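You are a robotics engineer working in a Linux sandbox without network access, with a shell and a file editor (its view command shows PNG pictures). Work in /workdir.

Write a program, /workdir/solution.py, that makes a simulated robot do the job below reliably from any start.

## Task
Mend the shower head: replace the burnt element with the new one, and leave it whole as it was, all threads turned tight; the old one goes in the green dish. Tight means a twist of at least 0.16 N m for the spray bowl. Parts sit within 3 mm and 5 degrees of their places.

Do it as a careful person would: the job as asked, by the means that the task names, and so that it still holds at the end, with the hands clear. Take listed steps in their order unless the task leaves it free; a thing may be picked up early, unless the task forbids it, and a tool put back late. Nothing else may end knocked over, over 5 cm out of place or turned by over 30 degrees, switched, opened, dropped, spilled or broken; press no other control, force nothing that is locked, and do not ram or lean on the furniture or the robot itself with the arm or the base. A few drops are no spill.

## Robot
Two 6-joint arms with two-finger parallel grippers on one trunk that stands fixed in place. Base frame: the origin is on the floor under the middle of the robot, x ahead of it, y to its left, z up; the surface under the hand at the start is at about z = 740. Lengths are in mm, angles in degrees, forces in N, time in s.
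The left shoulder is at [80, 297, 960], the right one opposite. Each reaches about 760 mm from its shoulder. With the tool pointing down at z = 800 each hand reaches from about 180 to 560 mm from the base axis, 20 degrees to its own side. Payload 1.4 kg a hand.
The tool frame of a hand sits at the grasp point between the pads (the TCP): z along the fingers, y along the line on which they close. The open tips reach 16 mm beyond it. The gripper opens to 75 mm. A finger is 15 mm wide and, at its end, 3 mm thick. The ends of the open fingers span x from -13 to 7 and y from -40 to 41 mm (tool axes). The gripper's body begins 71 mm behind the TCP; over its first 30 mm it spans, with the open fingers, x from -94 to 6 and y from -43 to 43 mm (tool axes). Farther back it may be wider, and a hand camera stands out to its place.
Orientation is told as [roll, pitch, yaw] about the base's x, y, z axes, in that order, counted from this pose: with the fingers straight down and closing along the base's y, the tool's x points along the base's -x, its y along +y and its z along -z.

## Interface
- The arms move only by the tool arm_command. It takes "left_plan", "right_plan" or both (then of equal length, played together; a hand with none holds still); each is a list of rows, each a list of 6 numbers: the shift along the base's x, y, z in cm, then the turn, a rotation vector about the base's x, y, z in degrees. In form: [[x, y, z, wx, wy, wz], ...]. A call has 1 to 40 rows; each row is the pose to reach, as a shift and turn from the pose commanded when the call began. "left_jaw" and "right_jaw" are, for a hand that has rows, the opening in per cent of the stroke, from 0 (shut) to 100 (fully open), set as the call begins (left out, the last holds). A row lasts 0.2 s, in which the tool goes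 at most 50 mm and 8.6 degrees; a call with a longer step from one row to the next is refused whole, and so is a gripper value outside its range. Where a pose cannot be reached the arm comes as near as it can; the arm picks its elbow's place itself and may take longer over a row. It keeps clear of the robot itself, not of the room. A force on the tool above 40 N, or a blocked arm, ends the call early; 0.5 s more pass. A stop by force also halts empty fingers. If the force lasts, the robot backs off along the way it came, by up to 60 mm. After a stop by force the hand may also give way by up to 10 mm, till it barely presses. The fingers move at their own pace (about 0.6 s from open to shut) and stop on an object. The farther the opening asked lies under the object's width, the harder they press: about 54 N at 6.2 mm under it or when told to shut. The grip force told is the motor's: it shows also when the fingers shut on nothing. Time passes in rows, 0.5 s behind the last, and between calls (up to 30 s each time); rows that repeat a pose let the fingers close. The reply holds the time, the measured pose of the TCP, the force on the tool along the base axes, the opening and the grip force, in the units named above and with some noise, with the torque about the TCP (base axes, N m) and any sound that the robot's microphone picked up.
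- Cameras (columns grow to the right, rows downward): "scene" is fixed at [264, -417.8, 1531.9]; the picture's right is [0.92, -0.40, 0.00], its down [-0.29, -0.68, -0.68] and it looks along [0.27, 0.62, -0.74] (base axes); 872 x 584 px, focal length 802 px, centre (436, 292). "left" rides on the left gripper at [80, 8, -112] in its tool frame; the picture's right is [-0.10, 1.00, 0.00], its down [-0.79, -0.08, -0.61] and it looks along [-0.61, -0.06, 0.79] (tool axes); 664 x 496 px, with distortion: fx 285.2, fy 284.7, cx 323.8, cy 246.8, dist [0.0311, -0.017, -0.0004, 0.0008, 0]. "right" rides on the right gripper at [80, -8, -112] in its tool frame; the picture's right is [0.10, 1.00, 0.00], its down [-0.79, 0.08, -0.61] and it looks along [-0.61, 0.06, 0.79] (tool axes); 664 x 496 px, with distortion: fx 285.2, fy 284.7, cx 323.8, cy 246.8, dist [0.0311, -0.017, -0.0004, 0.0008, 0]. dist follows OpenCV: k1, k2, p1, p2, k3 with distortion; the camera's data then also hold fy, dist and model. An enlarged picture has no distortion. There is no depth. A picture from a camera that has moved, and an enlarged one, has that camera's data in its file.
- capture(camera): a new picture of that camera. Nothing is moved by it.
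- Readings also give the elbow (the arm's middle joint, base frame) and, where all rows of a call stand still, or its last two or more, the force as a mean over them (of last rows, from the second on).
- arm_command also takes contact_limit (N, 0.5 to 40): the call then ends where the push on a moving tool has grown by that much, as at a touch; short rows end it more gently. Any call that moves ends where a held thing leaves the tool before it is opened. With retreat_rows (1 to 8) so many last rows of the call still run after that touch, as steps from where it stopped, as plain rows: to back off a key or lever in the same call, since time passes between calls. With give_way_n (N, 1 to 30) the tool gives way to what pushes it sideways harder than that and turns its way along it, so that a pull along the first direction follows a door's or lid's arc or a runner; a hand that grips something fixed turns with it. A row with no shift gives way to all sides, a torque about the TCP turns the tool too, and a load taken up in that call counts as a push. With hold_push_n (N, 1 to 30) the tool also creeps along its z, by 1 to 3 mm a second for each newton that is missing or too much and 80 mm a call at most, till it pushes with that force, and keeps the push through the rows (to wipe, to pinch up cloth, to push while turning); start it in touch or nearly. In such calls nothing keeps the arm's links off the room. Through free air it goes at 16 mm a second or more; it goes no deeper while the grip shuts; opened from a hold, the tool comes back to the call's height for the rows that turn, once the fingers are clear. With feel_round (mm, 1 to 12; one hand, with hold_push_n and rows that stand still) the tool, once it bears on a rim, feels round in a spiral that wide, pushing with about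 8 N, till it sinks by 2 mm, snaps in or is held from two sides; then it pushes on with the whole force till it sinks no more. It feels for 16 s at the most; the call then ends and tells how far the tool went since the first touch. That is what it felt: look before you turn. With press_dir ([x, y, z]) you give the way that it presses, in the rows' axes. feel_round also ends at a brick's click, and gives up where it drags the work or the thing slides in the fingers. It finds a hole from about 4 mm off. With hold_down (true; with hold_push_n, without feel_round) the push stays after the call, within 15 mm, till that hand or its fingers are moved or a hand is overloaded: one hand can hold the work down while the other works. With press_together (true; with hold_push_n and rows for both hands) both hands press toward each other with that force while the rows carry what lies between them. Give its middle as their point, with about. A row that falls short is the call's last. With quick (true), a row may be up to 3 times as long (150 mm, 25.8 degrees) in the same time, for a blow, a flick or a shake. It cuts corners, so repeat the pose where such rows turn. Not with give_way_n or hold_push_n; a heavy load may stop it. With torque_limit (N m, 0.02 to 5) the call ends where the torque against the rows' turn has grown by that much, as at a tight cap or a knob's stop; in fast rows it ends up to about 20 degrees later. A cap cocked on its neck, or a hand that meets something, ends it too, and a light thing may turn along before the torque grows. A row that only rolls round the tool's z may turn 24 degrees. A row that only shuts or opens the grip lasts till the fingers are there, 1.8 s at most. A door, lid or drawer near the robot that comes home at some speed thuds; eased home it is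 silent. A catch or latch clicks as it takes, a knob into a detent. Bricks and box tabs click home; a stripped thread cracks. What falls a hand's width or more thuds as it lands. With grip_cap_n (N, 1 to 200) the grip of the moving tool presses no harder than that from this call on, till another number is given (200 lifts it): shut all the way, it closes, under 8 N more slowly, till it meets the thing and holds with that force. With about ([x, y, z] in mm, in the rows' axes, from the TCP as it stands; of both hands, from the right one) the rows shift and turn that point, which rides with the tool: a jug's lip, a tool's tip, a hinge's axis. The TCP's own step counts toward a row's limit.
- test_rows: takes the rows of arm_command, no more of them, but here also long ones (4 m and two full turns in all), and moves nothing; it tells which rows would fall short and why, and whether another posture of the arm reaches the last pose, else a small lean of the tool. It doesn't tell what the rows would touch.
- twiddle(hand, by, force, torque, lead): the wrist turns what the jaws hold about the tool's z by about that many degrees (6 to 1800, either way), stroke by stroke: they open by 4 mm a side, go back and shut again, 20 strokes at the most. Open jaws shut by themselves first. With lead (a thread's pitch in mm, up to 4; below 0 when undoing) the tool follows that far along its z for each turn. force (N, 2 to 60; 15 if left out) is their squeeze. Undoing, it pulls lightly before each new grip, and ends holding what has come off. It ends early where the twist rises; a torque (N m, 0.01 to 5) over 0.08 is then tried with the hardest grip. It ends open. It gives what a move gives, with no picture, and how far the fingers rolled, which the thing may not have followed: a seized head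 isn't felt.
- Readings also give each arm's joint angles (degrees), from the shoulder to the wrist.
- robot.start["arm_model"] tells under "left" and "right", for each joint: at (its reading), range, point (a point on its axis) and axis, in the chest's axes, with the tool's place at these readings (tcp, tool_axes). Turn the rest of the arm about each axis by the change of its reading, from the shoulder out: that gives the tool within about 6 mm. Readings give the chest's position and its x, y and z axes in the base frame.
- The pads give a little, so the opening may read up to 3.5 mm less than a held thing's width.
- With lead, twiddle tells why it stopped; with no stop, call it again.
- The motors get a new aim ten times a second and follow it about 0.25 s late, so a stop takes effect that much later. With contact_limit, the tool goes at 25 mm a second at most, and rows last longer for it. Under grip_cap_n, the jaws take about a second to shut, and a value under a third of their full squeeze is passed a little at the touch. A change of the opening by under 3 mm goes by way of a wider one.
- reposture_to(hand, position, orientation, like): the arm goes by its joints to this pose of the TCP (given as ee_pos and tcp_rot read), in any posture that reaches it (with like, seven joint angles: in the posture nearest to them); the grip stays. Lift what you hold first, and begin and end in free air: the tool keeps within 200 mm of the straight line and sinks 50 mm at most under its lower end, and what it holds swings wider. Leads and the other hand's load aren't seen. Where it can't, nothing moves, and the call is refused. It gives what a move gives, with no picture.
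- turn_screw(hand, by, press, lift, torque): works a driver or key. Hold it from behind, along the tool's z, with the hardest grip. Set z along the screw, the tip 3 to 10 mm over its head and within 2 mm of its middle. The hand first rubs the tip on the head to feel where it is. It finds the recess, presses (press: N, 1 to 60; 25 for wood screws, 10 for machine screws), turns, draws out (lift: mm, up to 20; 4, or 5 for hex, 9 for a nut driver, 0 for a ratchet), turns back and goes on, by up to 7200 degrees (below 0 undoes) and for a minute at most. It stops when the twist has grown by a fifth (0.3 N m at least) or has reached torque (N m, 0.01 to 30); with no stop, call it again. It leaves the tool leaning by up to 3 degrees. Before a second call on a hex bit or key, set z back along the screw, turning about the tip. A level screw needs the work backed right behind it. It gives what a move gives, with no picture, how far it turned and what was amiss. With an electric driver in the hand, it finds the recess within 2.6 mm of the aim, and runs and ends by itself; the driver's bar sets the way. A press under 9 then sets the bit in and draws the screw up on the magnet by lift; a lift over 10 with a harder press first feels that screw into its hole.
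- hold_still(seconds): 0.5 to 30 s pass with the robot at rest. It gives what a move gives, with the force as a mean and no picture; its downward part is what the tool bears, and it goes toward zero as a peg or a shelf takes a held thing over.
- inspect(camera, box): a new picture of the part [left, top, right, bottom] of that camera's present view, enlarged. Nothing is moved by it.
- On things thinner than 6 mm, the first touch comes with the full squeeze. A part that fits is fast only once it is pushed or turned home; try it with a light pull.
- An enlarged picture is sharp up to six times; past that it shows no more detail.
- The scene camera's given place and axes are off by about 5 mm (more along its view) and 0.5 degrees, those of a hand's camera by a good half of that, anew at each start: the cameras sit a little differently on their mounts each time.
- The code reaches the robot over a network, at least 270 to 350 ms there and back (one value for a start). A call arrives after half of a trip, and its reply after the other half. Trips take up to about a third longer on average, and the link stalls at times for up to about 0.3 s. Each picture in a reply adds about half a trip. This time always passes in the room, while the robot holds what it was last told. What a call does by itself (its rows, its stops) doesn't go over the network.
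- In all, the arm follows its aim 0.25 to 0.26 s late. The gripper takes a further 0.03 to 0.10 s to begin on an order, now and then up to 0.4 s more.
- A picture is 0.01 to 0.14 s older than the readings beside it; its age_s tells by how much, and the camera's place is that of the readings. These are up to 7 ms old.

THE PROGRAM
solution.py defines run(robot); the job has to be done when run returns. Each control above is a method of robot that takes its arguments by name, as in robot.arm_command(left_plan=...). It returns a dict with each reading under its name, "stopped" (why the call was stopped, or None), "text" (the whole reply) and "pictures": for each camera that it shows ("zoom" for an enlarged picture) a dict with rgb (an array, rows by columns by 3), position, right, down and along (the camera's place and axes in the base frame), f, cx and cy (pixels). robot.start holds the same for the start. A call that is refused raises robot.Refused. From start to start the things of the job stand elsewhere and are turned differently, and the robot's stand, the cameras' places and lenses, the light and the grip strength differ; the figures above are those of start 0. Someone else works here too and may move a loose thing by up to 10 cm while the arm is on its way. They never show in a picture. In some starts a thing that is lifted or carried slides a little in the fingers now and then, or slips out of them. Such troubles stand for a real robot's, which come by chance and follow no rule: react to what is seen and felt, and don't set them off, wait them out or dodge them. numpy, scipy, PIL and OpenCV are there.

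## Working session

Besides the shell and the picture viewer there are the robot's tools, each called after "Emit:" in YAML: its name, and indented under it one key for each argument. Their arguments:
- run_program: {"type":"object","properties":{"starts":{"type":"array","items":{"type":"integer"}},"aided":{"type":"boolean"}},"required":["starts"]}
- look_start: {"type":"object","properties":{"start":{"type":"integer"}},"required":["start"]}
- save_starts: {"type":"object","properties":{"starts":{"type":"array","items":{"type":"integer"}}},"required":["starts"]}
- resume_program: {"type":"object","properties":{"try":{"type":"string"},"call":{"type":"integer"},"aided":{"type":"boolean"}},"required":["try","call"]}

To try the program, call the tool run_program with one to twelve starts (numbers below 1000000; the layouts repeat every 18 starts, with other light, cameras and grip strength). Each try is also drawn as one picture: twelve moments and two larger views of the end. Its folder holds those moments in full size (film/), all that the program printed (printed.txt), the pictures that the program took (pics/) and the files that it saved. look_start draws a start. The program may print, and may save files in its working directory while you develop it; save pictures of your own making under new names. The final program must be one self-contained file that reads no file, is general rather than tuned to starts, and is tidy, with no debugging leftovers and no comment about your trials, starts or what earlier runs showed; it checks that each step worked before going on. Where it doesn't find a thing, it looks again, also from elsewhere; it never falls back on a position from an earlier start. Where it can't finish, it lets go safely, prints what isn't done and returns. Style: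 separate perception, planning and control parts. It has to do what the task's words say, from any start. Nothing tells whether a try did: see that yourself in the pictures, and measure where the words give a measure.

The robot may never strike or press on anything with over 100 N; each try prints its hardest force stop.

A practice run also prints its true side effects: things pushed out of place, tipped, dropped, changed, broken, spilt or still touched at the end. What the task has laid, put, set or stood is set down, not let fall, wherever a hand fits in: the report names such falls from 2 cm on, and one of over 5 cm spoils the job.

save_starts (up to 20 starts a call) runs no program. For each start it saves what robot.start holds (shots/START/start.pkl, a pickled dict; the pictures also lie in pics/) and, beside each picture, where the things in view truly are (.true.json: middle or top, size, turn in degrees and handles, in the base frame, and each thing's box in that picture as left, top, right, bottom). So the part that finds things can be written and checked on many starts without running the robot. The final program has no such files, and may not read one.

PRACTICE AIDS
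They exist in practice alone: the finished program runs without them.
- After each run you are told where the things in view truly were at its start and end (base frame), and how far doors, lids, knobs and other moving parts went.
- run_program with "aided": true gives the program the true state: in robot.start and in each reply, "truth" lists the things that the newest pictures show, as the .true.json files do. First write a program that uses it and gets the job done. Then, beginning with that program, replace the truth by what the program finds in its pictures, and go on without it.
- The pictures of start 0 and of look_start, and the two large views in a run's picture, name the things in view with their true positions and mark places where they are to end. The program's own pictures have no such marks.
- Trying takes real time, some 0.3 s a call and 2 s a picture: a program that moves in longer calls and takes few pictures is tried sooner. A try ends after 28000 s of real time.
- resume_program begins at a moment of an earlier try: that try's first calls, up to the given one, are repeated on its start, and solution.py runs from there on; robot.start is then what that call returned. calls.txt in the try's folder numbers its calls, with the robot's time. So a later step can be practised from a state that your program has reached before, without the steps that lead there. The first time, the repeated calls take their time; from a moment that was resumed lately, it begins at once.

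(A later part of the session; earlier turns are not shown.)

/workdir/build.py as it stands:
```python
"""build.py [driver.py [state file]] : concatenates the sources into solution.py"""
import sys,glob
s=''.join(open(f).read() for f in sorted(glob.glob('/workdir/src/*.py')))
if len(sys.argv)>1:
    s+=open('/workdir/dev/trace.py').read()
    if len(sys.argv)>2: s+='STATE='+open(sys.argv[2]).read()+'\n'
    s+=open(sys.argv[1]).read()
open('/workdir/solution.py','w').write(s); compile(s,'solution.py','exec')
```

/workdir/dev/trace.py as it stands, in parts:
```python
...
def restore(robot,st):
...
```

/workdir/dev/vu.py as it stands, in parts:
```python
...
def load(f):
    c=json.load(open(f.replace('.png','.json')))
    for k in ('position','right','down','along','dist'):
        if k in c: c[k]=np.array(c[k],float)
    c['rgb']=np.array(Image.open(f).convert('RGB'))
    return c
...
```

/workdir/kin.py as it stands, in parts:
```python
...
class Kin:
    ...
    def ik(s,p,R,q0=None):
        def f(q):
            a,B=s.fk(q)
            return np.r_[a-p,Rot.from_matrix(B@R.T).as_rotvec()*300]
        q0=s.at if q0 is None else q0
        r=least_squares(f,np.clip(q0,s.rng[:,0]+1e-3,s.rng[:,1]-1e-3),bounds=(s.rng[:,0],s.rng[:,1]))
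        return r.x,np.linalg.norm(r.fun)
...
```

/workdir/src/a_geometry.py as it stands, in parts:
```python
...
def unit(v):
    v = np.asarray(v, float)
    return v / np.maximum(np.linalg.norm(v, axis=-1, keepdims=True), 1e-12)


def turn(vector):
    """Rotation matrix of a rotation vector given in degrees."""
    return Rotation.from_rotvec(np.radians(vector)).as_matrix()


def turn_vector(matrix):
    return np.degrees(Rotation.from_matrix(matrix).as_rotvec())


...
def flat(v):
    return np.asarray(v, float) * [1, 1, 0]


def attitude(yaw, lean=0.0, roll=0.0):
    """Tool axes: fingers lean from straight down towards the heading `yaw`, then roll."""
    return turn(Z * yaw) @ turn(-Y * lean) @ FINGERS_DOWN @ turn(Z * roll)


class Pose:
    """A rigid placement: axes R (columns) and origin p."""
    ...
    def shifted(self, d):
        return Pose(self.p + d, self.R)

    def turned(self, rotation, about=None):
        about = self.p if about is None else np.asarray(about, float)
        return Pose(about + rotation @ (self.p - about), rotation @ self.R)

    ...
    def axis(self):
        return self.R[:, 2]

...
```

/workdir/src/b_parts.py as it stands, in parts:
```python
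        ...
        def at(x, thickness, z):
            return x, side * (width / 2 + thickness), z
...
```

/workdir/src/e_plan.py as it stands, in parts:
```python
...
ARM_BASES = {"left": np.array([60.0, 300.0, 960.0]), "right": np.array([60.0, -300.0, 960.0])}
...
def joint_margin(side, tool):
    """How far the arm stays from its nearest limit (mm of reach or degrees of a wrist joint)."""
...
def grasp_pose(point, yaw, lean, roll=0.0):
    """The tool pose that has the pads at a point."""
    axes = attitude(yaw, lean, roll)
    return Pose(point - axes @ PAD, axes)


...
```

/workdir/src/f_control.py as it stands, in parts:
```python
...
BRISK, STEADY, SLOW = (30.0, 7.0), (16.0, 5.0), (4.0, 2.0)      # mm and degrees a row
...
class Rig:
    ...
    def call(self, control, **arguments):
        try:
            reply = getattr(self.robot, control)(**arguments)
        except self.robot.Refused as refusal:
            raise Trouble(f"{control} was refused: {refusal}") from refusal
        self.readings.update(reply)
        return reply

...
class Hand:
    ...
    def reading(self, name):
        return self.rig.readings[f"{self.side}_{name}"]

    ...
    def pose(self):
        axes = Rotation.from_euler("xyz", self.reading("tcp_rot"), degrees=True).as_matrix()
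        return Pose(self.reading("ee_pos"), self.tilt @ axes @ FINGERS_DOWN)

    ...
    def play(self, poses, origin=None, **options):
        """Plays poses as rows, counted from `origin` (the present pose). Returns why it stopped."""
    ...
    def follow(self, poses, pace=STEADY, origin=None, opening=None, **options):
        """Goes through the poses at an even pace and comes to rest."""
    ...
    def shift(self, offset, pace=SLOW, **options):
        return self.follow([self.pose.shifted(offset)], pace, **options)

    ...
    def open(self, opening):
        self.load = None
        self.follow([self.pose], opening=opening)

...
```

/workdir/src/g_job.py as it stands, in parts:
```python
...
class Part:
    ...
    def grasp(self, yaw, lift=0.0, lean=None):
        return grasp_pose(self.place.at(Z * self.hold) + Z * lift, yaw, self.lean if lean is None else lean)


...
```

```bash
cd /workdir && cat > dev/x2.py <<'EOF'
def run(robot):
    j=restore(robot,STATE); L=j.left
    L.shift(Z*15,STEADY)
    rng=np.random.default_rng(1)
    base=L.pose
    def dither(goal,n,amp,ang):
        out=[]
        ax=goal.R
        u=(unit([1,0.5,0.7]),unit([0.3,0.9,0.6])); v=(unit([-0.5,1,0.5]),unit([0.9,-0.4,0.5]))
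        for k in range(n):
            r=1-k/n; a=k*np.pi/2
            out.append(Pose(goal.p+r*amp*(u[0]*np.cos(a)+v[0]*np.sin(a)),turn(r*ang*(u[1]*np.cos(a)+v[1]*np.sin(a)))@goal.R))
        return out+[goal]
    import io,contextlib
    for mode in ('plain','d12a6','d8a6','d12a3.5','d16a8'):
        errs=[];Fs=[]
        off=np.zeros(3); first=None
        for k in range(9):
            new=rng.uniform(-4,4,3) if k<8 else np.zeros(3)
            o=Pose(off,np.eye(3)); g=Pose(new,np.eye(3))
            if mode=='plain': rows=[g,g]
            else:
                n,a=mode[1:].split('a'); rows=dither(g,int(n),float(a),float(a)/4)
            with contextlib.redirect_stdout(io.StringIO()): L.play(rows,o)
            off=new
            e=np.r_[L.pose.p-base.p-new,turn_vector(L.pose.R@base.R.T)]
            errs.append(e); Fs.append(L.reading('wrist_force'))
            print(mode,new,e,L.reading('wrist_force'),L.reading('torque'))
        print('==',mode,'std',np.std(errs,0).round(2).tolist(),'mean',np.mean(errs,0),'Fstd',np.std(Fs,0))
EOF
python build.py dev/x2.py runs/014_start14/state_rehearsed.txt
```

```text
(no output)
```

Emit:
resume_program:
  try: "014_start14"
  call: 43
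  aided: true

```text
start 14: the program ran to its end; ended at 154 s after 46 calls; force stops 0; side effects: none; picture: runs/015_start14/film.png
truly, at the start (base frame, mm): new element middle [433.0, -92.0, 776.0], turned 23.0 degrees; spray bowl middle [525.0, 40.0, 824.0], turned -90.0 degrees; scrap dish top [525.0, -225.0, 756.0], turned -90.0 degrees; green dish middle [525.0, -225.0, 763.0], turned -90.0 degrees; shower housing middle [556.0, 40.0, 774.0], turned -90.0 degrees; shower work board middle [585.0, 40.0, 761.0], turned -90.0 degrees
truly, at the end (base frame, mm): new element middle [433.0, -92.0, 776.0], turned 23.0 degrees; spray bowl middle [525.0, 40.0, 824.0], turned -90.0 degrees; scrap dish top [525.0, -225.0, 756.0], turned -90.0 degrees; shower housing middle [556.0, 40.0, 774.0], turned -90.0 degrees; shower work board middle [585.0, 40.0, 761.0], turned -90.0 degrees; green dish middle [525.0, -225.0, 763.0], turned -90.0 degrees; shower leaflet middle [878.0, 32.0, 873.0], turned -92.0 degrees
 -2.0, -0.4] [0.07, -0.01, -0.03]
d8a6 [ 1.8  2.7 -1.7] [-8.8  7.3  0.2  1.2  3.2  1.1] [2.5, -1.0, -0.3] [0.03, -0.01, -0.01]
d8a6 [-2.3  1.1  2.4] [-3.6  8.8  5.1  0.8  2.5  1.5] [-2.8, 0.6, -0.2] [0.01, -0.03, -0.06]
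d8a6 [ 3.7 -2.8 -0.1] [-10.3  13.5   7.4   0.8   2.7   1.6] [-2.6, 0.2, 0.3] [-0.03, -0.05, 0.01]
d8a6 [0. 0. 0.] [-10.2  16.3   1.7   1.5   4.3   2.1] [2.7, -2.0, -0.6] [0.02, -0.01, -0.05]
== d8a6 std [3.27, 3.68, 2.95, 0.27, 0.72, 0.52] mean [-6.4 10.2  1.3  0.9  2.8  1.1] Fstd [2.4 1.1 0.6]
d12a3.5 [ 3.2 -0.6  0.7] [-11.5  16.3   2.8   1.3   3.7   2.2] [-1.2, 0.1, -1.6] [-0.02, -0.02, -0.02]
d12a3.5 [-3.8  1.4  3.4] [-12.9  17.7   3.5   1.4   4.3   2.4] [-0.2, 0.3, -0.9] [0.0, 0.01, -0.01]
d12a3.5 [2.6 3.1 1.3] [-12.8  16.8   2.5   1.4   4.5   2.8] [2.6, -1.1, -0.3] [0.04, 0.02, 0.02]
d12a3.5 [-2.   2.1 -2.3] [-12.   16.7   5.6   1.1   3.7   2.6] [-4.0, 1.3, -1.4] [0.0, -0.04, -0.03]
d12a3.5 [ 2.7 -3.5  2.6] [-5.6 17.4  5.4  0.6  2.4  2.6] [-1.8, 0.6, -0.3] [-0.05, -0.02, -0.03]
d12a3.5 [-2.7 -1.  -1.5] [-13.2  20.    1.4   1.6   4.9   3. ] [2.8, 0.0, -1.1] [-0.03, -0.01, -0.01]
d12a3.5 [ 1.5 -2.6 -0.8] [-13.5  19.1   5.9   1.3   4.4   2.8] [-4.0, 2.1, -0.6] [-0.02, 0.0, -0.03]
d12a3.5 [-4.  -1.9 -0.6] [-13.4  19.8   2.7   1.5   4.9   2.8] [2.2, -0.8, 0.3] [-0.01, 0.0, 0.0]
d12a3.5 [0. 0. 0.] [-10.5  19.1   6.    1.2   4.2   3.2] [1.3, 0.1, 0.9] [-0.02, 0.0, 0.01]
== d12a3.5 std [2.37, 1.33, 1.66, 0.28, 0.72, 0.29] mean [-11.7  18.1   4.    1.3   4.1   2.7] Fstd [2.5 0.9 0.8]
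d16a8 [-3.2  1.1 -1. ] [-11.5  19.5   6.1   1.    4.1   3.2] [0.4, -0.3, 1.2] [0.02, -0.02, 0.03]
d16a8 [ 1.8  1.2 -0.6] [-9.4 18.1  6.5  1.   3.8  3.4] [-3.8, 1.1, -0.3] [-0.04, -0.04, -0.04]
d16a8 [2.9 1.1 2.5] [-10.3  19.7   6.3   1.    4.1   3.6] [-2.5, 0.8, 0.9] [0.02, -0.06, -0.01]
d16a8 [-1.3  0.3 -2.4] [-12.3  20.7   5.9   1.3   4.8   3.7] [-6.2, 2.0, -0.9] [0.01, -0.03, 0.01]
d16a8 [ 4.  -2.1 -1.9] [-10.5  21.7   6.1   1.1   4.3   3.8] [-2.1, 0.5, -0.7] [-0.03, -0.02, -0.02]
d16a8 [-3.4 -1.9  2.1] [-9.2 25.5  0.7  1.8  6.1  4.3] [3.5, -1.0, -0.5] [-0.03, -0.05, -0.04]
d16a8 [ 1.6 -3.  -1. ] [-14.8  27.2   4.4   1.9   6.2   4.4] [4.6, -2.6, 0.2] [-0.03, -0.03, 0.01]
d16a8 [-0.6  1.3 -0.4] [-5.1 21.2 10.   1.   4.3  4.7] [-2.4, 1.0, -0.7] [-0.07, -0.17, -0.02]
d16a8 [0. 0. 0.] [-8.3 24.6  4.7  1.4  5.4  5.2] [3.3, -1.4, -1.0] [-0.03, -0.13, -0.03]
== d16a8 std [2.56, 2.89, 2.29, 0.34, 0.84, 0.62] mean [-10.2  22.    5.6   1.3   4.8   4. ] Fstd [3.5 1.4 0.7]
```

```bash
cd /workdir && cat runs/015_start14/printed.txt | cut -c1-200
```

```text
[44] t=76.2 arm_ left 2 [ 0.  0. 15.  0.  0.  0.]  -> p=[528.8, 41.8, 899.0] r=[-1.9, -31.2, -89.1] F=[-4.8, 1.4, -1.0] Tz=0.04 w=65.2 g=0.0 
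plain [ 0.1  3.6 -2.8] [-3.2  1.7 -4.4  0.7  1.4  0. ] [5.3, -3.1, -0.4] [0.05, 0.01, 0.06]
plain [ 3.6 -1.5 -0.6] [-1.2  1.3  1.6 -0.1 -0.1 -0.3] [-2.5, 0.9, 0.3] [-0.02, -0.02, 0.03]
plain [ 2.6 -0.7  0.4] [-1.8  1.2  0.4  0.1  0.3 -0.4] [-1.8, 1.1, -0.7] [-0.01, 0.01, 0.01]
plain [-3.8  2.   0.3] [-4.7  2.3 -2.6  0.6  1.3 -0.3] [4.8, -1.7, -0.7] [0.0, 0.06, 0.01]
plain [-1.4  2.3 -1.6] [-1.7  0.2 -0.   0.1  0.3 -0.3] [-2.2, 1.3, -0.1] [-0.02, 0.03, 0.02]
plain [-0.4 -2.9 -0.8] [-1.7  0.7 -0.   0.   0.  -0.7] [-4.9, 2.1, -0.7] [-0.03, 0.01, 0.02]
plain [-2.4 -1.9  2. ] [-4.2  1.4 -4.4  0.4  1.  -0.7] [5.3, -1.7, -0.6] [-0.02, 0.02, -0.01]
plain [-1.8 -0.1  3.8] [-2.3 -0.2  0.2  0.1  0.2 -0.6] [-4.6, 1.8, -1.3] [-0.01, -0.07, 0.02]
plain [0. 0. 0.] [-3.6  0.9  0.5  0.2  0.5 -0.5] [-4.3, 0.7, -0.5] [-0.01, 0.01, -0.02]
== plain std [1.18, 0.71, 2.1, 0.25, 0.53, 0.22] mean [-2.7  1.1 -1.   0.2  0.5 -0.4] Fstd [4.1 1.7 0.4]
d12a6 [3.7 1.8 0.3] [-2.5 -0.7 -0.7  0.2  0.4 -0.3] [-1.2, 0.6, -0.1] [-0.02, -0.03, 0.0]
d12a6 [-1.8 -2.7  3.8] [ 0.5  4.7 -4.6  0.5  1.  -0.3] [0.3, 0.2, -0.5] [-0.01, -0.04, 0.01]
d12a6 [ 0.1 -3.1  1. ] [-1.5  5.5 -1.6  0.5  1.  -0.2] [-0.9, 0.7, -0.8] [-0.01, -0.01, 0.02]
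d12a6 [2.2 0.9 3.3] [-4.1  1.9 -3.7  0.6  1.2 -0.2] [-0.1, -0.8, 0.1] [0.0, 0.0, -0.02]
d12a6 [-3.7  0.2 -0.3] [-6.9  3.8 -5.8  0.7  1.9 -0.2] [-2.3, 1.1, -0.4] [-0.02, 0.0, -0.03]
d12a6 [-3.5  1.1  2.8] [-3.5  3.1 -1.6  0.3  0.9 -0.1] [-5.6, 2.0, -1.2] [0.01, -0.04, -0.03]
d12a6 [ 0.7 -1.9  2.7] [-2.1  4.2 -1.8  0.2  0.9 -0. ] [-2.5, 1.7, 0.7] [-0.02, -0.07, 0.0]
d12a6 [0.1 0.1 2. ] [-3.6  3.6  0.5  0.5  1.4 -0. ] [-2.5, 1.6, 0.0] [0.01, 0.0, -0.02]
d12a6 [0. 0. 0.] [-2.9  5.1  2.2  0.5  1.5  0.2] [-2.3, 0.4, 0.4] [0.05, -0.05, -0.02]
== d12a6 std [1.9, 1.79, 2.34, 0.16, 0.41, 0.17] mean [-3.   3.5 -1.9  0.4  1.1 -0.1] Fstd [1.6 0.8 0.6]
d8a6 [-2.8  2.6  1.5] [-1.2  4.3  1.1  0.6  1.8  0.4] [-1.9, -0.2, -0.5] [0.0, -0.05, 0.01]
d8a6 [ 2.3 -2.5  2.4] [-6.6  9.8  0.2  0.6  1.9  0.4] [-0.7, 1.4, 0.8] [0.0, -0.03, -0.01]
d8a6 [-2.5 -3.3  2.8] [-2.3 11.5 -0.8  0.7  2.3  0.9] [0.0, -0.7, 0.9] [0.0, -0.09, -0.03]
d8a6 [ 2.9  3.  -0.2] [-9.2  6.6 -0.4  1.   3.   1. ] [2.7, -0.6, -0.9] [0.03, -0.03, -0.02]
d8a6 [-1.8 -3.9  1.2] [-5.2 13.9 -2.8  1.2  3.2  1.1] [3.7, -2.0, -0.4] [0.07, -0.01, -0.03]
d8a6 [ 1.8  2.7 -1.7] [-8.8  7.3  0.2  1.2  3.2  1.1] [2.5, -1.0, -0.3] [0.03, -0.01, -0.01]
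d8a6 [-2.3  1.1  2.4] [-3.6  8.8  5.1  0.8  2.5  1.5] [-2.8, 0.6, -0.2] [0.01, -0.03, -0.06]
d8a6 [ 3.7 -2.8 -0.1] [-10.3  13.5   7.4   0.8   2.7   1.6] [-2.6, 0.2, 0.3] [-0.03, -0.05, 0.01]
d8a6 [0. 0. 0.] [-10.2  16.3   1.7   1.5   4.3   2.1] [2.7, -2.0, -0.6] [0.02, -0.01, -0.05]
== d8a6 std [3.27, 3.68, 2.95, 0.27, 0.72, 0.52] mean [-6.4 10.2  1.3  0.9  2.8  1.1] Fstd [2.4 1.1 0.6]
d12a3.5 [ 3.2 -0.6  0.7] [-11.5  16.3   2.8   1.3   3.7   2.2] [-1.2, 0.1, -1.6] [-0.02, -0.02, -0.02]
d12a3.5 [-3.8  1.4  3.4] [-12.9  17.7   3.5   1.4   4.3   2.4] [-0.2, 0.3, -0.9] [0.0, 0.01, -0.01]
d12a3.5 [2.6 3.1 1.3] [-12.8  16.8   2.5   1.4   4.5   2.8] [2.6, -1.1, -0.3] [0.04, 0.02, 0.02]
d12a3.5 [-2.   2.1 -2.3] [-12.   16.7   5.6   1.1   3.7   2.6] [-4.0, 1.3, -1.4] [0.0, -0.04, -0.03]
d12a3.5 [ 2.7 -3.5  2.6] [-5.6 17.4  5.4  0.6  2.4  2.6] [-1.8, 0.6, -0.3] [-0.05, -0.02, -0.03]
d12a3.5 [-2.7 -1.  -1.5] [-13.2  20.    1.4   1.6   4.9   3. ] [2.8, 0.0, -1.1] [-0.03, -0.01, -0.01]
d12a3.5 [ 1.5 -2.6 -0.8] [-13.5  19.1   5.9   1.3   4.4   2.8] [-4.0, 2.1, -0.6] [-0.02, 0.0, -0.03]
d12a3.5 [-4.  -1.9 -0.6] [-13.4  19.8   2.7   1.5   4.9   2.8] [2.2, -0.8, 0.3] [-0.01, 0.0, 0.0]
d12a3.5 [0. 0. 0.] [-10.5  19.1   6.    1.2   4.2   3.2] [1.3, 0.1, 0.9] [-0.02, 0.0, 0.01]
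== d12a3.5 std [2.37, 1.33, 1.66, 0.28, 0.72, 0.29] mean [-11.7  18.1   4.    1.3   4.1   2.7] Fstd [2.5 0.9 0.8]
d16a8 [-3.2  1.1 -1. ] [-11.5  19.5   6.1   1.    4.1   3.2] [0.4, -0.3, 1.2] [0.02, -0.02, 0.03]
d16a8 [ 1.8  1.2 -0.6] [-9.4 18.1  6.5  1.   3.8  3.4] [-3.8, 1.1, -0.3] [-0.04, -0.04, -0.04]
d16a8 [2.9 1.1 2.5] [-10.3  19.7   6.3   1.    4.1   3.6] [-2.5, 0.8, 0.9] [0.02, -0.06, -0.01]
d16a8 [-1.3  0.3 -2.4] [-12.3  20.7   5.9   1.3   4.8   3.7] [-6.2, 2.0, -0.9] [0.01, -0.03, 0.01]
d16a8 [ 4.  -2.1 -1.9] [-10.5  21.7   6.1   1.1   4.3   3.8] [-2.1, 0.5, -0.7] [-0.03, -0.02, -0.02]
d16a8 [-3.4 -1.9  2.1] [-9.2 25.5  0.7  1.8  6.1  4.3] [3.5, -1.0, -0.5] [-0.03, -0.05, -0.04]
d16a8 [ 1.6 -3.  -1. ] [-14.8  27.2   4.4   1.9   6.2   4.4] [4.6, -2.6, 0.2] [-0.03, -0.03, 0.01]
d16a8 [-0.6  1.3 -0.4] [-5.1 21.2 10.   1.   4.3  4.7] [-2.4, 1.0, -0.7] [-0.07, -0.17, -0.02]
d16a8 [0. 0. 0.] [-8.3 24.6  4.7  1.4  5.4  5.2] [3.3, -1.4, -1.0] [-0.03, -0.13, -0.03]
== d16a8 std [2.56, 2.89, 2.29, 0.34, 0.84, 0.62] mean [-10.2  22.    5.6   1.3   4.8   4. ] Fstd [3.5 1.4 0.7]
```

```bash
cd /workdir && python - <<'EOF'
import pickle,numpy as np
d=pickle.load(open('shots/14/start.pkl','rb'))
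m=d['arm_model']['left']
for k,v in m.items(): print(k,v)
print([k for k in d])
EOF
cat > dev/x2.py <<'EOF'
def run(robot):
    j=restore(robot,STATE); L=j.left
    L.shift(Z*25,STEADY)
    import io,contextlib
    rng=np.random.default_rng(1)
    def axes():
        t=L.pose; B=ARM_BASES['left']
        W=t.at([-43.9,0,-166.3]); out=unit(flat(W-B)); ac=np.cross(Z,out)
        d=unit(t.axis-(t.axis@ac)*ac); P=W-73.7*d
        return [(B,Z),(B+20*out,ac),(np.array(L.reading('elbow')),ac),(P,ac),(W,np.cross(d,ac)),(W,t.axis)]
    def q(): return np.array(L.reading('joint angles'))[[0,1,3,4,5,6]]
    def go(goal):
        with contextlib.redirect_stdout(io.StringIO()): L.play([goal,goal])
    for k in range(6):
        print('joint',k)
        step=0.25 if k<3 else 0.4
        q0=q(); c=0
        for s in [4]+[-1]*5+[1]*5:
            p,a=axes()[k]; t=L.pose
            go(t.turned(turn(a*s*step),p)); c+=s*step
            print(f'  cmd {c:.2f}',q()-q0,L.pose.p-t.p,L.reading('wrist_force'),L.reading('torque'))
    errs=[]
    for k in range(16):
        want=rng.uniform(-3,3,3); t=L.pose; ax=axes()[:3]
        J=np.array([np.cross(a,t.p-p) for p,a in ax]).T
        dq=np.degrees(np.linalg.solve(J,want))
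        go(Pose(t.p+want,turn(sum(a*d for (p,a),d in zip(ax,dq)))@t.R))
        e=L.pose.p-t.p-want; errs.append(e)
        print('locked',want,dq.round(2).tolist(),e,turn_vector(L.pose.R@t.R.T),L.reading('wrist_force'))
    print(np.std(errs,0))
EOF
python build.py dev/x2.py runs/014_start14/state_rehearsed.txt
```

```text
at [41.07, 11.78, 0.0, 80.38, 87.44, 89.56, 40.44]
range [[-148.0, 173.0], [-88.0, 118.0], [0.0, 0.0], [2.0, 175.0], [-88.0, 88.0], [2.0, 178.0], [-118.0, 118.0]]
point [[60.0, 300.0, -40.9], [75.1, 286.8, 0.0], [75.1, 286.8, 0.0], [115.7, 251.4, 258.4], [302.0, 89.1, 309.2], [332.2, 62.8, 235.5], [302.4, 88.4, 199.9]]
axis [[0.0, 0.0, -1.0], [0.6569, 0.7539, 0.0], [0.0, 0.0, 0.0], [0.6569, 0.7539, 0.0], [0.6569, 0.7539, 0.0], [0.7539, -0.6569, 0.0071], [-0.0003, 0.0105, 0.9999]]
slides [False, False, False, False, False, False, False]
tcp [258.4, 87.5, 68.9]
tool_axes [[-0.9999, 0.011, -0.0004], [0.011, 0.9999, -0.0105], [0.0003, -0.0105, -0.9999]]
['stopped', 'text', 'time', 'left_ee_pos', 'left_tcp_rot', 'left_wrist_force', 'left_torque', 'left_width', 'left_grasp_force', 'left_joint angles', 'left_elbow', 'right_ee_pos', 'right_tcp_rot', 'right_wrist_force', 'right_torque', 'right_width', 'right_grasp_force', 'right_joint angles', 'right_elbow', 'chest position', 'chest axes', 'pictures', 'arm_model']
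```

Emit:
resume_program:
  try: "014_start14"
  call: 43
  aided: true

```text
start 14: the program ran to its end; ended at 180 s after 83 calls; force stops 0; side effects: none; picture: runs/016_start14/film.png
truly, at the start (base frame, mm): new element middle [433.0, -92.0, 776.0], turned 23.0 degrees; spray bowl middle [525.0, 40.0, 824.0], turned -90.0 degrees; scrap dish top [525.0, -225.0, 756.0], turned -90.0 degrees; green dish middle [525.0, -225.0, 763.0], turned -90.0 degrees; shower housing middle [556.0, 40.0, 774.0], turned -90.0 degrees; shower work board middle [585.0, 40.0, 761.0], turned -90.0 degrees
truly, at the end (base frame, mm): new element middle [433.0, -92.0, 776.0], turned 23.0 degrees; spray bowl middle [525.0, 40.0, 824.0], turned -90.0 degrees; scrap dish top [525.0, -225.0, 756.0], turned -90.0 degrees; shower housing middle [556.0, 40.0, 774.0], turned -90.0 degrees; shower work board middle [585.0, 40.0, 761.0], turned -90.0 degrees; green dish middle [525.0, -225.0, 763.0], turned -90.0 degrees; shower leaflet middle [878.0, 32.0, 873.0], turned -92.0 degrees
]
  cmd 1.20 [ 0.   2.1 -3.6  2.2  0.1 -1.2] [-1.6  0.2 -0.6] [2.5, -1.2, -0.2] [-0.04, -0.02, -0.01]
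  cmd 0.80 [ 0.1  0.7 -0.5  0.9  0.1 -1.2] [-2.2  0.6 -0.5] [4.7, -1.7, -0.4] [-0.03, 0.05, 0.0]
  cmd 0.40 [ 0.1  0.5 -1.6  0.6  0.2 -1.2] [ 4.1 -1.9  5.4] [-4.0, 1.4, -0.8] [-0.02, -0.02, -0.06]
  cmd 0.00 [ 0.   0.6 -1.6  0.8  0.2 -0.7] [-0.8  1.  -0.5] [-4.5, 1.0, -0.6] [-0.05, -0.04, -0.03]
  cmd -0.40 [ 0.   0.6 -1.6  0.9  0.2 -0.7] [0.3 0.5 0.1] [-2.5, 0.3, -0.6] [0.01, -0.05, -0.03]
  cmd 0.00 [ 0.   0.6 -1.6  0.9  0.2 -0.7] [ 0.   0.  -0.1] [-1.7, 0.6, 0.2] [-0.04, 0.02, -0.05]
  cmd 0.40 [-0.1  1.5 -3.4  1.7  0.2 -0.8] [0.5 0.5 0. ] [-0.3, 0.2, 0.5] [-0.01, 0.01, -0.01]
  cmd 0.80 [ 0.   0.7 -0.7  1.   0.3 -0.8] [-3.9  1.  -4.4] [4.6, -2.0, 0.1] [-0.04, 0.04, 0.01]
  cmd 1.20 [ 0.   0.5 -1.6  0.7  0.3 -0.9] [ 4.2 -1.4  5.4] [-3.7, 2.2, -0.4] [-0.04, 0.03, 0.04]
  cmd 1.60 [ 0.   0.5 -0.9  0.7  0.3 -1.3] [-1.6  0.5 -3. ] [-2.3, 1.2, -0.7] [-0.01, 0.02, 0.07]
locked [ 0.1  2.7 -2.1] [0.28, 0.06, 0.36] [ 1.1 -2.1  2.5] [ 0.1 -0.1  0. ] [-4.3, 1.3, -0.8]
locked [ 2.7 -1.1 -0.5] [0.0, 0.71, -1.27] [ 0.1  0.1 -0.4] [-0.2 -0.4  0. ] [-3.9, 0.4, 0.4]
locked [ 2.  -0.5  0.3] [0.03, 0.41, -0.86] [-4.6  3.  -5.6] [0.4 0.9 0. ] [4.2, -1.6, -0.6]
locked [-2.8  1.5  0.2] [0.03, -0.71, 1.33] [ 1.9 -1.3  1.3] [0. 0. 0.] [5.2, -1.8, -0.6]
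locked [-1.   1.7 -1.2] [0.13, -0.17, 0.59] [ 3.5 -0.1  4.1] [-0.2 -0.5  0.2] [-3.7, 0.6, 0.3]
locked [-0.3 -2.2 -0.6] [-0.24, 0.24, -0.34] [-1.8  0.5 -0.5] [ 0.1  0.4 -0.2] [1.0, 0.2, 1.2]
locked [-1.8 -1.4  1.5] [-0.22, -0.41, 0.47] [-1.4  1.1 -4.6] [ 0.4  0.8 -0.2] [4.4, -1.8, -0.4]
locked [-1.3 -0.1  2.9] [-0.07, -0.66, 0.64] [ 0.5  0.9 -0.5] [0. 0. 0.] [3.0, -0.2, 0.0]
locked [2.8 1.3 0.2] [0.26, 0.35, -0.74] [-1.5 -1.7  0.6] [-0.3 -0.7  0.1] [1.6, -0.1, -0.3]
locked [-1.3 -2.   2.8] [-0.27, -0.46, 0.26] [4.5 0.1 5.7] [-0.5 -1.1 -0.1] [-4.0, 2.2, 0.2]
locked [ 0.1 -2.3  0.7] [-0.23, 0.14, -0.44] [-0.9  1.1 -0.4] [ 0.   0.  -0.1] [-4.1, 1.5, 0.0]
locked [1.7 0.7 2.5] [0.14, -0.1, -0.35] [ 0.  -1.4  0.2] [-0.2 -0.4 -0.1] [-3.3, 1.5, -0.1]
locked [-2.8  0.2 -0.2] [-0.1, -0.53, 1.07] [-2.8  2.6 -4.3] [0.6 1.3 0.1] [4.6, -1.6, -0.2]
locked [-2.6  0.8  2.1] [-0.03, -0.86, 1.21] [ 0.7 -1.2 -0.2] [ 0.1  0.  -0.1] [5.0, -1.2, 0.3]
locked [ 0.6 -1.4  2. ] [-0.12, -0.05, -0.36] [-0.2  0.1 -0.9] [-0.1 -0.1 -0.2] [3.7, -0.9, -0.1]
locked [0.1 0.1 1.5] [0.01, -0.21, 0.07] [ 1.6 -1.5  1.5] [-0.3 -0.6 -0.1] [-1.6, 1.2, -0.3]
[2.2 1.5 2.9]
```

```bash
cd /workdir && head -72 runs/016_start14/printed.txt | cut -c1-200
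```

```text
[44] t=76.4 arm_ left 3 [ 0.  0. 25.  0.  0.  0.]  -> p=[526.7, 42.9, 907.6] r=[-2.2, -31.1, -89.0] F=[-3.6, 1.0, -0.5] Tz=0.04 w=65.2 g=0.0 
joint 0
  cmd 1.00 [-1.   0.9 -1.1  1.2  0.   0. ] [ 2.   9.1 -3.5] [3.3, -2.3, -1.4] [0.02, 0.02, 0.05]
  cmd 0.75 [-0.8  0.8 -1.1  1.2  0.   0. ] [-0.9 -2.4  1. ] [-0.3, -0.2, -0.9] [0.0, 0.02, 0.03]
  cmd 0.50 [-0.6  1.4 -3.3  1.8  0.  -0.2] [ 1.9 -2.5  4.6] [-2.1, 1.3, -0.6] [0.01, 0.0, 0.02]
  cmd 0.25 [-0.3  1.7 -3.8  2.2  0.  -0.2] [-1.3 -2.1  0. ] [-2.5, 1.4, -0.5] [-0.02, 0.0, 0.01]
  cmd 0.00 [-0.3  1.7 -3.8  2.2  0.  -0.2] [ 0.  -0.1  0. ] [-1.6, 0.7, 0.6] [0.0, -0.03, -0.02]
  cmd -0.25 [-0.1  1.1 -1.6  1.7  0.  -0.2] [-4.2 -0.3 -4.8] [3.3, -1.1, -0.3] [0.03, 0.03, -0.01]
  cmd 0.00 [-0.2  1.1 -1.8  1.7  0.  -0.2] [0.6 0.8 0.7] [0.2, 0.5, -0.3] [0.01, 0.03, 0.06]
  cmd 0.25 [-0.4  2.3 -5.2  2.9  0.  -0.2] [3.8 0.6 4.1] [-1.0, 0.4, 0.2] [0.02, 0.04, 0.02]
  cmd 0.50 [-0.7  3.3 -6.3  4.1  0.  -0.3] [-0.8  3.7 -4.2] [0.9, -0.5, -0.9] [0.01, 0.03, 0.02]
  cmd 0.75 [-0.9  2.7 -5.4  3.4  0.  -0.2] [1.6 0.8 1.7] [-0.3, 0.0, 0.3] [-0.01, 0.03, -0.02]
  cmd 1.00 [-1.3  0.   0.8  0.6  0.  -0.4] [-1.5  4.4 -3.8] [0.7, -1.5, -0.4] [0.03, 0.06, 0.02]
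joint 1
  cmd 1.00 [ 0.   2.  -3.3  0.9  0.   0. ] [ 3.6 -1.2 -2.6] [-2.4, 0.5, 0.2] [-0.02, 0.01, 0.01]
  cmd 0.75 [ 0.   2.8 -5.6  2.2  0.  -0.1] [0.2 0.  2.5] [0.1, 0.6, 0.7] [-0.03, -0.02, 0.02]
  cmd 0.50 [ 0.   0.6 -0.2  0.1  0.   0. ] [-4.2  1.7 -4.2] [2.9, -1.9, -1.4] [0.05, -0.01, 0.01]
  cmd 0.25 [ 0.1  0.  -0.2 -0.5  0.   0. ] [ 3.2 -1.8  5.9] [-0.6, -0.3, -1.5] [-0.03, -0.01, 0.04]
  cmd 0.00 [ 0.1  0.2 -1.8  0.5  0.   0. ] [-0.1 -0.4  5.2] [-3.0, 0.5, 0.6] [0.05, -0.01, 0.03]
  cmd -0.25 [ 0.1 -0.1 -0.3  0.   0.   0. ] [-1.8  0.6 -4.2] [3.1, -0.3, -0.8] [0.02, 0.03, -0.02]
  cmd 0.00 [ 0.  -0.4  0.3 -0.5  0.   0. ] [1.  0.2 0.2] [-0.4, 0.5, 0.3] [0.02, 0.02, 0.03]
  cmd 0.25 [ 0.  -2.3  3.8 -3.2  0.   0. ] [ 2.3 -0.7  0.9] [-3.2, 0.8, 0.7] [0.02, -0.03, 0.04]
  cmd 0.50 [ 0.1 -1.2  2.1 -1.8  0.   0. ] [-1.8  0.5 -1.4] [-0.6, 0.5, 0.5] [0.01, 0.01, 0.01]
  cmd 0.75 [ 0.   0.   0.1 -1.   0.   0. ] [ 1.9 -0.1 -2.3] [-3.8, 0.6, -0.4] [0.04, -0.02, -0.01]
  cmd 1.00 [ 0.1  1.2 -1.6 -0.2  0.   0. ] [-0.4 -1.  -2.9] [-2.7, 1.4, -0.4] [0.0, -0.05, 0.02]
joint 2
  cmd 1.00 [-0.1 -0.3  2.8 -0.2 -0.1  0. ] [ -6.    3.2 -10.2] [4.4, -2.1, 0.1] [0.03, -0.03, 0.01]
  cmd 0.75 [ 0.  -0.1  1.2 -0.4 -0.1  0. ] [ 4.7 -2.5  6. ] [-3.2, 1.4, 0.5] [0.03, -0.02, 0.03]
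  cmd 0.50 [-0.1  1.  -1.4  1.1 -0.1  0. ] [-0.1  0.3  1.8] [-1.9, 2.2, 0.4] [0.01, -0.04, -0.02]
  cmd 0.25 [ 0.  -0.2  1.8 -0.1 -0.1  0. ] [-3.   0.4 -4.2] [3.5, -0.8, -0.8] [0.01, 0.03, -0.03]
  cmd 0.00 [ 0.  -1.7  4.3 -1.8 -0.1  0. ] [ 1.2 -0.5  2. ] [-2.0, 1.9, -0.3] [-0.03, 0.0, -0.03]
  cmd -0.25 [ 0.   0.1 -0.5  0.3 -0.1  0. ] [ 3.3 -0.8  6.2] [-3.2, 1.7, 0.8] [-0.01, -0.02, 0.03]
  cmd 0.00 [ 0.  -1.2  3.6 -0.8 -0.1  0. ] [-5.4  2.3 -6.7] [3.6, -2.4, 0.9] [0.02, 0.07, 0.01]
  cmd 0.25 [ 0.1 -0.9  2.1 -1.2 -0.1  0. ] [ 4.8 -2.9  4.4] [-3.4, 2.3, 0.1] [0.0, -0.02, -0.03]
  cmd 0.50 [ 0.  -1.7  4.  -1.9 -0.1  0. ] [-1.5  0.9 -1.7] [-3.5, 0.7, 0.0] [0.02, -0.01, 0.02]
  cmd 0.75 [ 0.  -1.8  5.  -1.8 -0.1  0. ] [-3.   1.5 -3.8] [-3.7, 1.6, -0.8] [0.01, 0.0, 0.02]
  cmd 1.00 [ 0.  -1.8  4.9 -1.8 -0.1  0. ] [0.  0.  0.1] [2.5, -0.6, 1.2] [-0.01, 0.05, -0.03]
joint 3
  cmd 1.60 [-0.1  1.7 -3.6  3.3  0.   0. ] [-3.2  2.8  0.7] [-4.1, 1.2, -0.2] [0.0, -0.01, 0.01]
  cmd 1.20 [-0.1  3.2 -6.5  4.6  0.   0. ] [ 1.  -0.8 -0.3] [-2.4, 1.1, 0.1] [0.05, 0.0, 0.03]
  cmd 0.80 [ 0.   1.3 -1.7  2.5  0.   0. ] [-3.9  0.7 -4.8] [4.1, -1.2, -0.6] [0.03, 0.03, 0.0]
  cmd 0.40 [-0.1  1.  -1.9  1.6  0.   0. ] [ 4.9 -1.6  4. ] [-3.9, 1.3, 0.2] [-0.03, -0.02, 0.02]
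  cmd 0.00 [ 0.   1.2 -1.5  1.2  0.   0. ] [-0.1 -0.2 -3.6] [4.9, -2.2, 0.6] [0.01, 0.03, 0.0]
  cmd -0.40 [-0.1  0.7 -1.4  0.4  0.   0. ] [ 3.2 -1.3  4.1] [-3.4, 0.2, -0.2] [0.03, 0.0, 0.02]
  cmd 0.00 [ 0.   1.  -2.5  1.   0.   0. ] [ 1.  -0.1  2.3] [-2.1, 0.5, 0.6] [0.0, -0.02, 0.01]
  cmd 0.40 [-0.2  1.6 -3.   1.8  0.   0. ] [-2.   1.8 -2.9] [1.5, -1.2, -0.4] [0.01, -0.02, 0.01]
  cmd 0.80 [-0.1  1.3 -1.7  1.9  0.   0. ] [-4.1  0.7 -3.1] [4.0, -1.1, -0.1] [-0.03, 0.01, 0.01]
  cmd 1.20 [ 0.  -0.1  1.2  1.   0.   0. ] [-3.9  1.1 -1.1] [6.3, -3.0, 0.7] [-0.03, 0.02, 0.04]
  cmd 1.60 [ 0.   0.5 -1.5  2.2  0.   0. ] [ 2.4 -1.2  6.3] [-4.1, 1.9, -1.0] [-0.01, -0.04, 0.01]
joint 4
  cmd 1.60 [-0.1  0.1  0.9  0.3  1.1  0. ] [-2.   4.7 -5.1] [-1.0, 0.5, -1.1] [-0.02, 0.02, 0.01]
  cmd 1.20 [-0.1 -0.3  2.1 -0.4  1.1  0. ] [-0.4  0.9 -2. ] [5.9, -2.2, 0.3] [0.01, 0.0, 0.02]
  cmd 0.80 [-0.1 -0.2  0.6 -0.2  1.1  0. ] [ 3.2 -2.   5.5] [0.4, -0.6, 1.4] [0.05, -0.02, 0.02]
  cmd 0.40 [ 0.   0.3 -0.4  0.1  1.1  0. ] [ 1.2 -1.1  0.4] [-4.3, 1.5, 0.1] [0.02, -0.04, 0.0]
  cmd 0.00 [ 0.   0.4 -0.5  0.4  0.6  0. ] [-2.  -0.7 -0.2] [-2.9, 0.2, -0.1] [0.07, -0.05, 0.0]
  cmd -0.40 [ 0.  -1.7  4.6 -1.8  0.2  0. ] [-4.2  0.8 -4.5] [5.9, -1.4, 0.7] [0.03, 0.01, 0.02]
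  cmd 0.00 [-0.1 -1.7  4.8 -2.   0.1  0. ] [ 0.5  0.2 -0.5] [5.4, -1.9, 0.8] [0.07, 0.03, 0.0]
  cmd 0.40 [-0.2 -1.5  3.3 -1.7  0.2  0. ] [ 3.1 -0.4  4.9] [-5.2, 1.9, 0.1] [-0.04, 0.0, 0.02]
  cmd 0.80 [ 0.  -0.2  0.7 -0.5  0.3  0. ] [ 0.9 -1.6  0. ] [-4.7, 2.3, -0.2] [-0.05, -0.02, -0.02]
  cmd 1.20 [-0.1 -0.2  1.5 -0.3  0.4  0. ] [-2.3  2.5 -3.7] [3.4, -1.5, -0.2] [0.01, 0.02, 0.04]
  cmd 1.60 [-0.1 -0.2  1.1 -0.4  0.9  0. ] [2.1 0.2 1.9] [-3.8, 1.4, -0.3] [-0.06, 0.01, 0.01]
joint 5
  cmd 1.60 [ 0.   2.3 -4.1  2.1  0.  -1.3] [ 2.1  0.2 -2.7] [3.8, -1.3, 0.1] [-0.04, 0.02, 0.03]
  cmd 1.20 [ 0.   2.1 -3.6  2.2  0.1 -1.2] [-1.6  0.2 -0.6] [2.5, -1.2, -0.2] [-0.04, -0.02, -0.01]
  cmd 0.80 [ 0.1  0.7 -0.5  0.9  0.1 -1.2] [-2.2  0.6 -0.5] [4.7, -1.7, -0.4] [-0.03, 0.05, 0.0]
  cmd 0.40 [ 0.1  0.5 -1.6  0.6  0.2 -1.2] [ 4.1 -1.9  5.4] [-4.0, 1.4, -0.8] [-0.02, -0.02, -0.06]
  cmd 0.00 [ 0.   0.6 -1.6  0.8  0.2 -0.7] [-0.8  1.  -0.5] [-4.5, 1.0, -0.6] [-0.05, -0.04, -0.03]
  cmd -0.40 [ 0.   0.6 -1.6  0.9  0.2 -0.7] [0.3 0.5 0.1] [-2.5, 0.3, -0.6] [0.01, -0.05, -0.03]
  cmd 0.00 [ 0.   0.6 -1.6  0.9  0.2 -0.7] [ 0.   0.  -0.1] [-1.7, 0.6, 0.2] [-0.04, 0.02, -0.05]
  cmd 0.40 [-0.1  1.5 -3.4  1.7  0.2 -0.8] [0.5 0.5 0. ] [-0.3, 0.2, 0.5] [-0.01, 0.01, -0.01]
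  cmd 0.80 [ 0.   0.7 -0.7  1.   0.3 -0.8] [-3.9  1.  -4.4] [4.6, -2.0, 0.1] [-0.04, 0.04, 0.01]
  cmd 1.20 [ 0.   0.5 -1.6  0.7  0.3 -0.9] [ 4.2 -1.4  5.4] [-3.7, 2.2, -0.4] [-0.04, 0.03, 0.04]
```

```bash
cd /workdir && python - <<'EOF'
exec(open('dev/pv.py').read()); exec(open('src/e_plan.py').read())
from kin import ik
for xy in [(525,40),(525,140),(475,40),(475,140),(525,240)]:
  for lean in (30,40,45,50):
    print(xy,lean,' '.join(f"{yaw}:{ik('left',grasp_pose(np.array([*xy,858.]),yaw,lean).p,attitude(yaw,lean))[0]:.0f}" for yaw in range(-120,61,15)))
print(ik('left',np.array([527,42,908.]),attitude(-89,31))[:4])
print(ik('left',np.array([527,42,880.]),attitude(-89,31))[:4])
EOF
```

```text
Traceback (most recent call last):
  File "<stdin>", line 2, in <module>
ImportError: cannot import name 'ik' from 'kin' (/workdir/kin.py)
```

```bash
cd /workdir && cat > dev/ik2.py <<'EOF'
def ik(side,p,R):
    base=ARM_BASES[side]
    W=np.asarray(p)+R@[-43.9,0,-166.3]
    az=np.arctan2(W[1]-base[1],W[0]-base[0]); u=np.array([np.cos(az),np.sin(az),0]); v=np.array([-u[1],u[0],0])
    z=R[:,2]; yawj=np.degrees(np.arcsin(z@v)); d=z-(z@v)*v; d/=np.linalg.norm(d)
    P=W-73.7*d; S=base+20*u; L=np.linalg.norm(P-S)
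    slack=516.2-L; Lc=min(L,516.1)
    el=np.arctan2(P[2]-S[2],(P-S)@u)
    a1=np.arccos((264**2+Lc**2-252.2**2)/(2*264*Lc)); a2=np.arccos((252.2**2+Lc**2-264**2)/(2*252.2*Lc))
    pitch=np.degrees(el-a2-np.arctan2(d[2],d@u))-14.15
    y0=v-(v@z)*z; y0/=np.linalg.norm(y0); roll=np.degrees(np.arctan2(np.cross(y0,R[:,1])@z,y0@R[:,1]))
    return slack,pitch,yawj,roll
EOF
python - <<'EOF'
exec(open('dev/pv.py').read()); exec(open('src/e_plan.py').read()); exec(open('dev/ik2.py').read())
for xy in [(525,40),(525,140),(475,40),(475,140),(525,240)]:
  for lean in (30,40,45,50):
    print(xy,lean,' '.join(f"{yaw}:{ik('left',grasp_pose(np.array([*xy,858.]),yaw,lean).p,attitude(yaw,lean))[0]:.0f}/{joint_margin('left',grasp_pose(np.array([*xy,858.]),yaw,lean)):.0f}" for yaw in range(-120,61,15)))
print(ik('left',np.array([527,42,908.]),attitude(-89,31))[:4])
print(ik('left',np.array([527,42,880.]),attitude(-89,31))[:4])
EOF
```

```text
(525, 40) 30 -120:-24/-24 -105:-1/-1 -90:22/22 -75:41/39 -60:56/48 -45:65/53 -30:69/55 -15:66/54 0:57/49 15:43/40 30:24/24 45:2/2 60:-21/-21
(525, 40) 40 -120:-30/-30 -105:6/6 -90:40/37 -75:70/54 -60:93/66 -45:107/73 -30:112/75 -15:108/73 0:95/67 15:73/55 30:44/39 45:9/9 60:-26/-26
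(525, 40) 45 -120:-33/-33 -105:8/8 -90:49/42 -75:85/53 -60:111/63 -45:127/75 -30:133/85 -15:129/76 0:113/64 15:88/54 30:53/44 45:12/12 60:-29/-29
(525, 40) 50 -120:-38/-38 -105:10/10 -90:58/41 -75:99/49 -60:129/60 -45:147/73 -30:154/82 -15:148/75 0:131/61 15:103/50 30:63/42 45:15/15 60:-33/-33
(525, 140) 30 -120:0/-11 -105:22/11 -90:45/27 -75:67/40 -60:85/50 -45:98/57 -30:106/61 -15:107/61 0:103/59 15:92/53 30:76/45 45:56/33 60:33/19
(525, 140) 40 -120:-13/-18 -105:20/9 -90:55/31 -75:89/50 -60:117/60 -45:137/69 -30:149/79 -15:151/80 0:144/74 15:128/64 30:103/56 45:71/40 60:36/20
(525, 140) 45 -120:-20/-20 -105:18/6 -90:59/33 -75:99/48 -60:133/56 -45:156/66 -30:170/78 -15:172/85 0:164/72 15:145/60 30:116/51 45:79/44 60:37/19
(525, 140) 50 -120:-28/-28 -105:14/3 -90:63/34 -75:110/43 -60:148/52 -45:175/64 -30:190/77 -15:193/77 0:183/70 15:162/57 30:129/47 45:86/40 60:37/19
(475, 40) 30 -120:21/10 -105:44/25 -90:66/38 -75:85/49 -60:99/56 -45:107/61 -30:109/62 -15:106/60 0:96/55 15:80/46 30:60/35 45:38/21 60:15/5
(475, 40) 40 -120:17/6 -105:53/29 -90:87/48 -75:116/59 -60:137/68 -45:150/78 -30:153/80 -15:147/75 0:132/65 15:108/56 30:78/43 45:43/23 60:8/-2
(475, 40) 45 -120:14/3 -105:56/30 -90:97/47 -75:131/54 -60:156/65 -45:170/77 -30:174/86 -15:167/73 0:150/62 15:122/52 30:86/46 45:44/23 60:4/-7
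(475, 40) 50 -120:10/-1 -105:58/31 -90:106/42 -75:146/50 -60:174/62 -45:191/75 -30:195/77 -15:187/72 0:167/58 15:136/48 30:94/41 45:45/23 60:-2/-16
(475, 140) 30 -120:48/11 -105:70/24 -90:92/37 -75:114/48 -60:131/57 -45:144/63 -30:150/66 -15:151/67 0:145/64 15:134/58 30:117/50 45:97/39 60:74/26
(475, 140) 40 -120:36/3 -105:68/22 -90:103/40 -75:136/53 -60:164/60 -45:183/70 -30:194/81 -15:195/83 0:186/72 15:168/62 30:142/54 45:110/44 60:75/26
(475, 140) 45 -120:29/-2 -105:66/20 -90:108/41 -75:148/48 -60:180/56 -45:203/67 -30:215/80 -15:216/83 0:206/70 15:185/58 30:154/50 45:116/44 60:74/24
(475, 140) 50 -120:21/-8 -105:64/16 -90:112/39 -75:158/43 -60:196/53 -45:222/65 -30:236/74 -15:237/74 0:225/67 15:202/55 30:166/45 45:121/39 60:72/21
(525, 240) 30 -120:7/-10 -105:27/6 -90:49/21 -75:72/34 -60:93/46 -45:110/55 -30:122/61 -15:128/64 0:128/64 15:122/61 30:110/55 45:93/46 60:72/34
(525, 240) 40 -120:-13/-25 -105:16/-2 -90:49/19 -75:84/39 -60:117/54 -45:144/61 -30:162/71 -15:172/82 0:172/82 15:162/71 30:144/61 45:118/54 60:85/39
(525, 240) 45 -120:-23/-28 -105:9/-8 -90:48/18 -75:90/41 -60:129/49 -45:160/58 -30:182/69 -15:193/81 0:193/82 15:182/69 30:161/58 45:129/49 60:90/42
(525, 240) 50 -120:-33/-33 -105:2/-17 -90:46/16 -75:95/39 -60:140/44 -45:176/54 -30:201/66 -15:213/76 0:214/76 15:201/67 30:177/54 45:141/44 60:95/39
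(np.float64(8.494713082792543), np.float64(72.13724666799509), np.float64(-27.76399041879285), np.float64(61.18003202868786))
(np.float64(17.989312217915995), np.float64(64.25828006767775), np.float64(-27.76399041879285), np.float64(61.18003202868786))
```

```bash
cd /workdir && cat > dev/x2.py <<'EOF'
def run(robot):
    j=restore(robot,STATE); L=j.left
    import io,contextlib
    rng=np.random.default_rng(1)
    def q(): return np.array(L.reading('joint angles'))[[0,1,3,4,5,6]]
    def go(goal,n=2):
        with contextlib.redirect_stdout(io.StringIO()): L.play([goal]*n)
    for yaw,lean in ((-30,35),(-75,35)):
        L.follow([j.bowl.grasp(yaw,20,lean)])
        t=L.pose
        print('idle')
        for k in range(5):
            with contextlib.redirect_stdout(io.StringIO()): j.rig.call('hold_still',seconds=0.5)
            print('  ',L.pose.p-t.p,q(),L.reading('wrist_force'))
        print('zero rows')
        for k in range(5):
            go(L.pose); print('  ',L.pose.p-t.p,q(),L.reading('wrist_force'))
        errs=[]
        for k in range(14):
            want=rng.uniform(-3,3,3); t=L.pose
            go(t.shifted(want))
            e=L.pose.p-t.p-want; errs.append(e)
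            print('plain',want,e,turn_vector(L.pose.R@t.R.T),q(),L.reading('wrist_force'))
        print(np.std(errs,0))
        for trial in range(4):
            goal=L.pose.shifted(rng.uniform(-5,5,3)); out=[]
            for k in range(5):
                go(goal); out.append(L.pose.p-goal.p)
            print('servo',*out)
EOF
python build.py dev/x2.py runs/014_start14/state_rehearsed.txt
```

```text
(no output)
```

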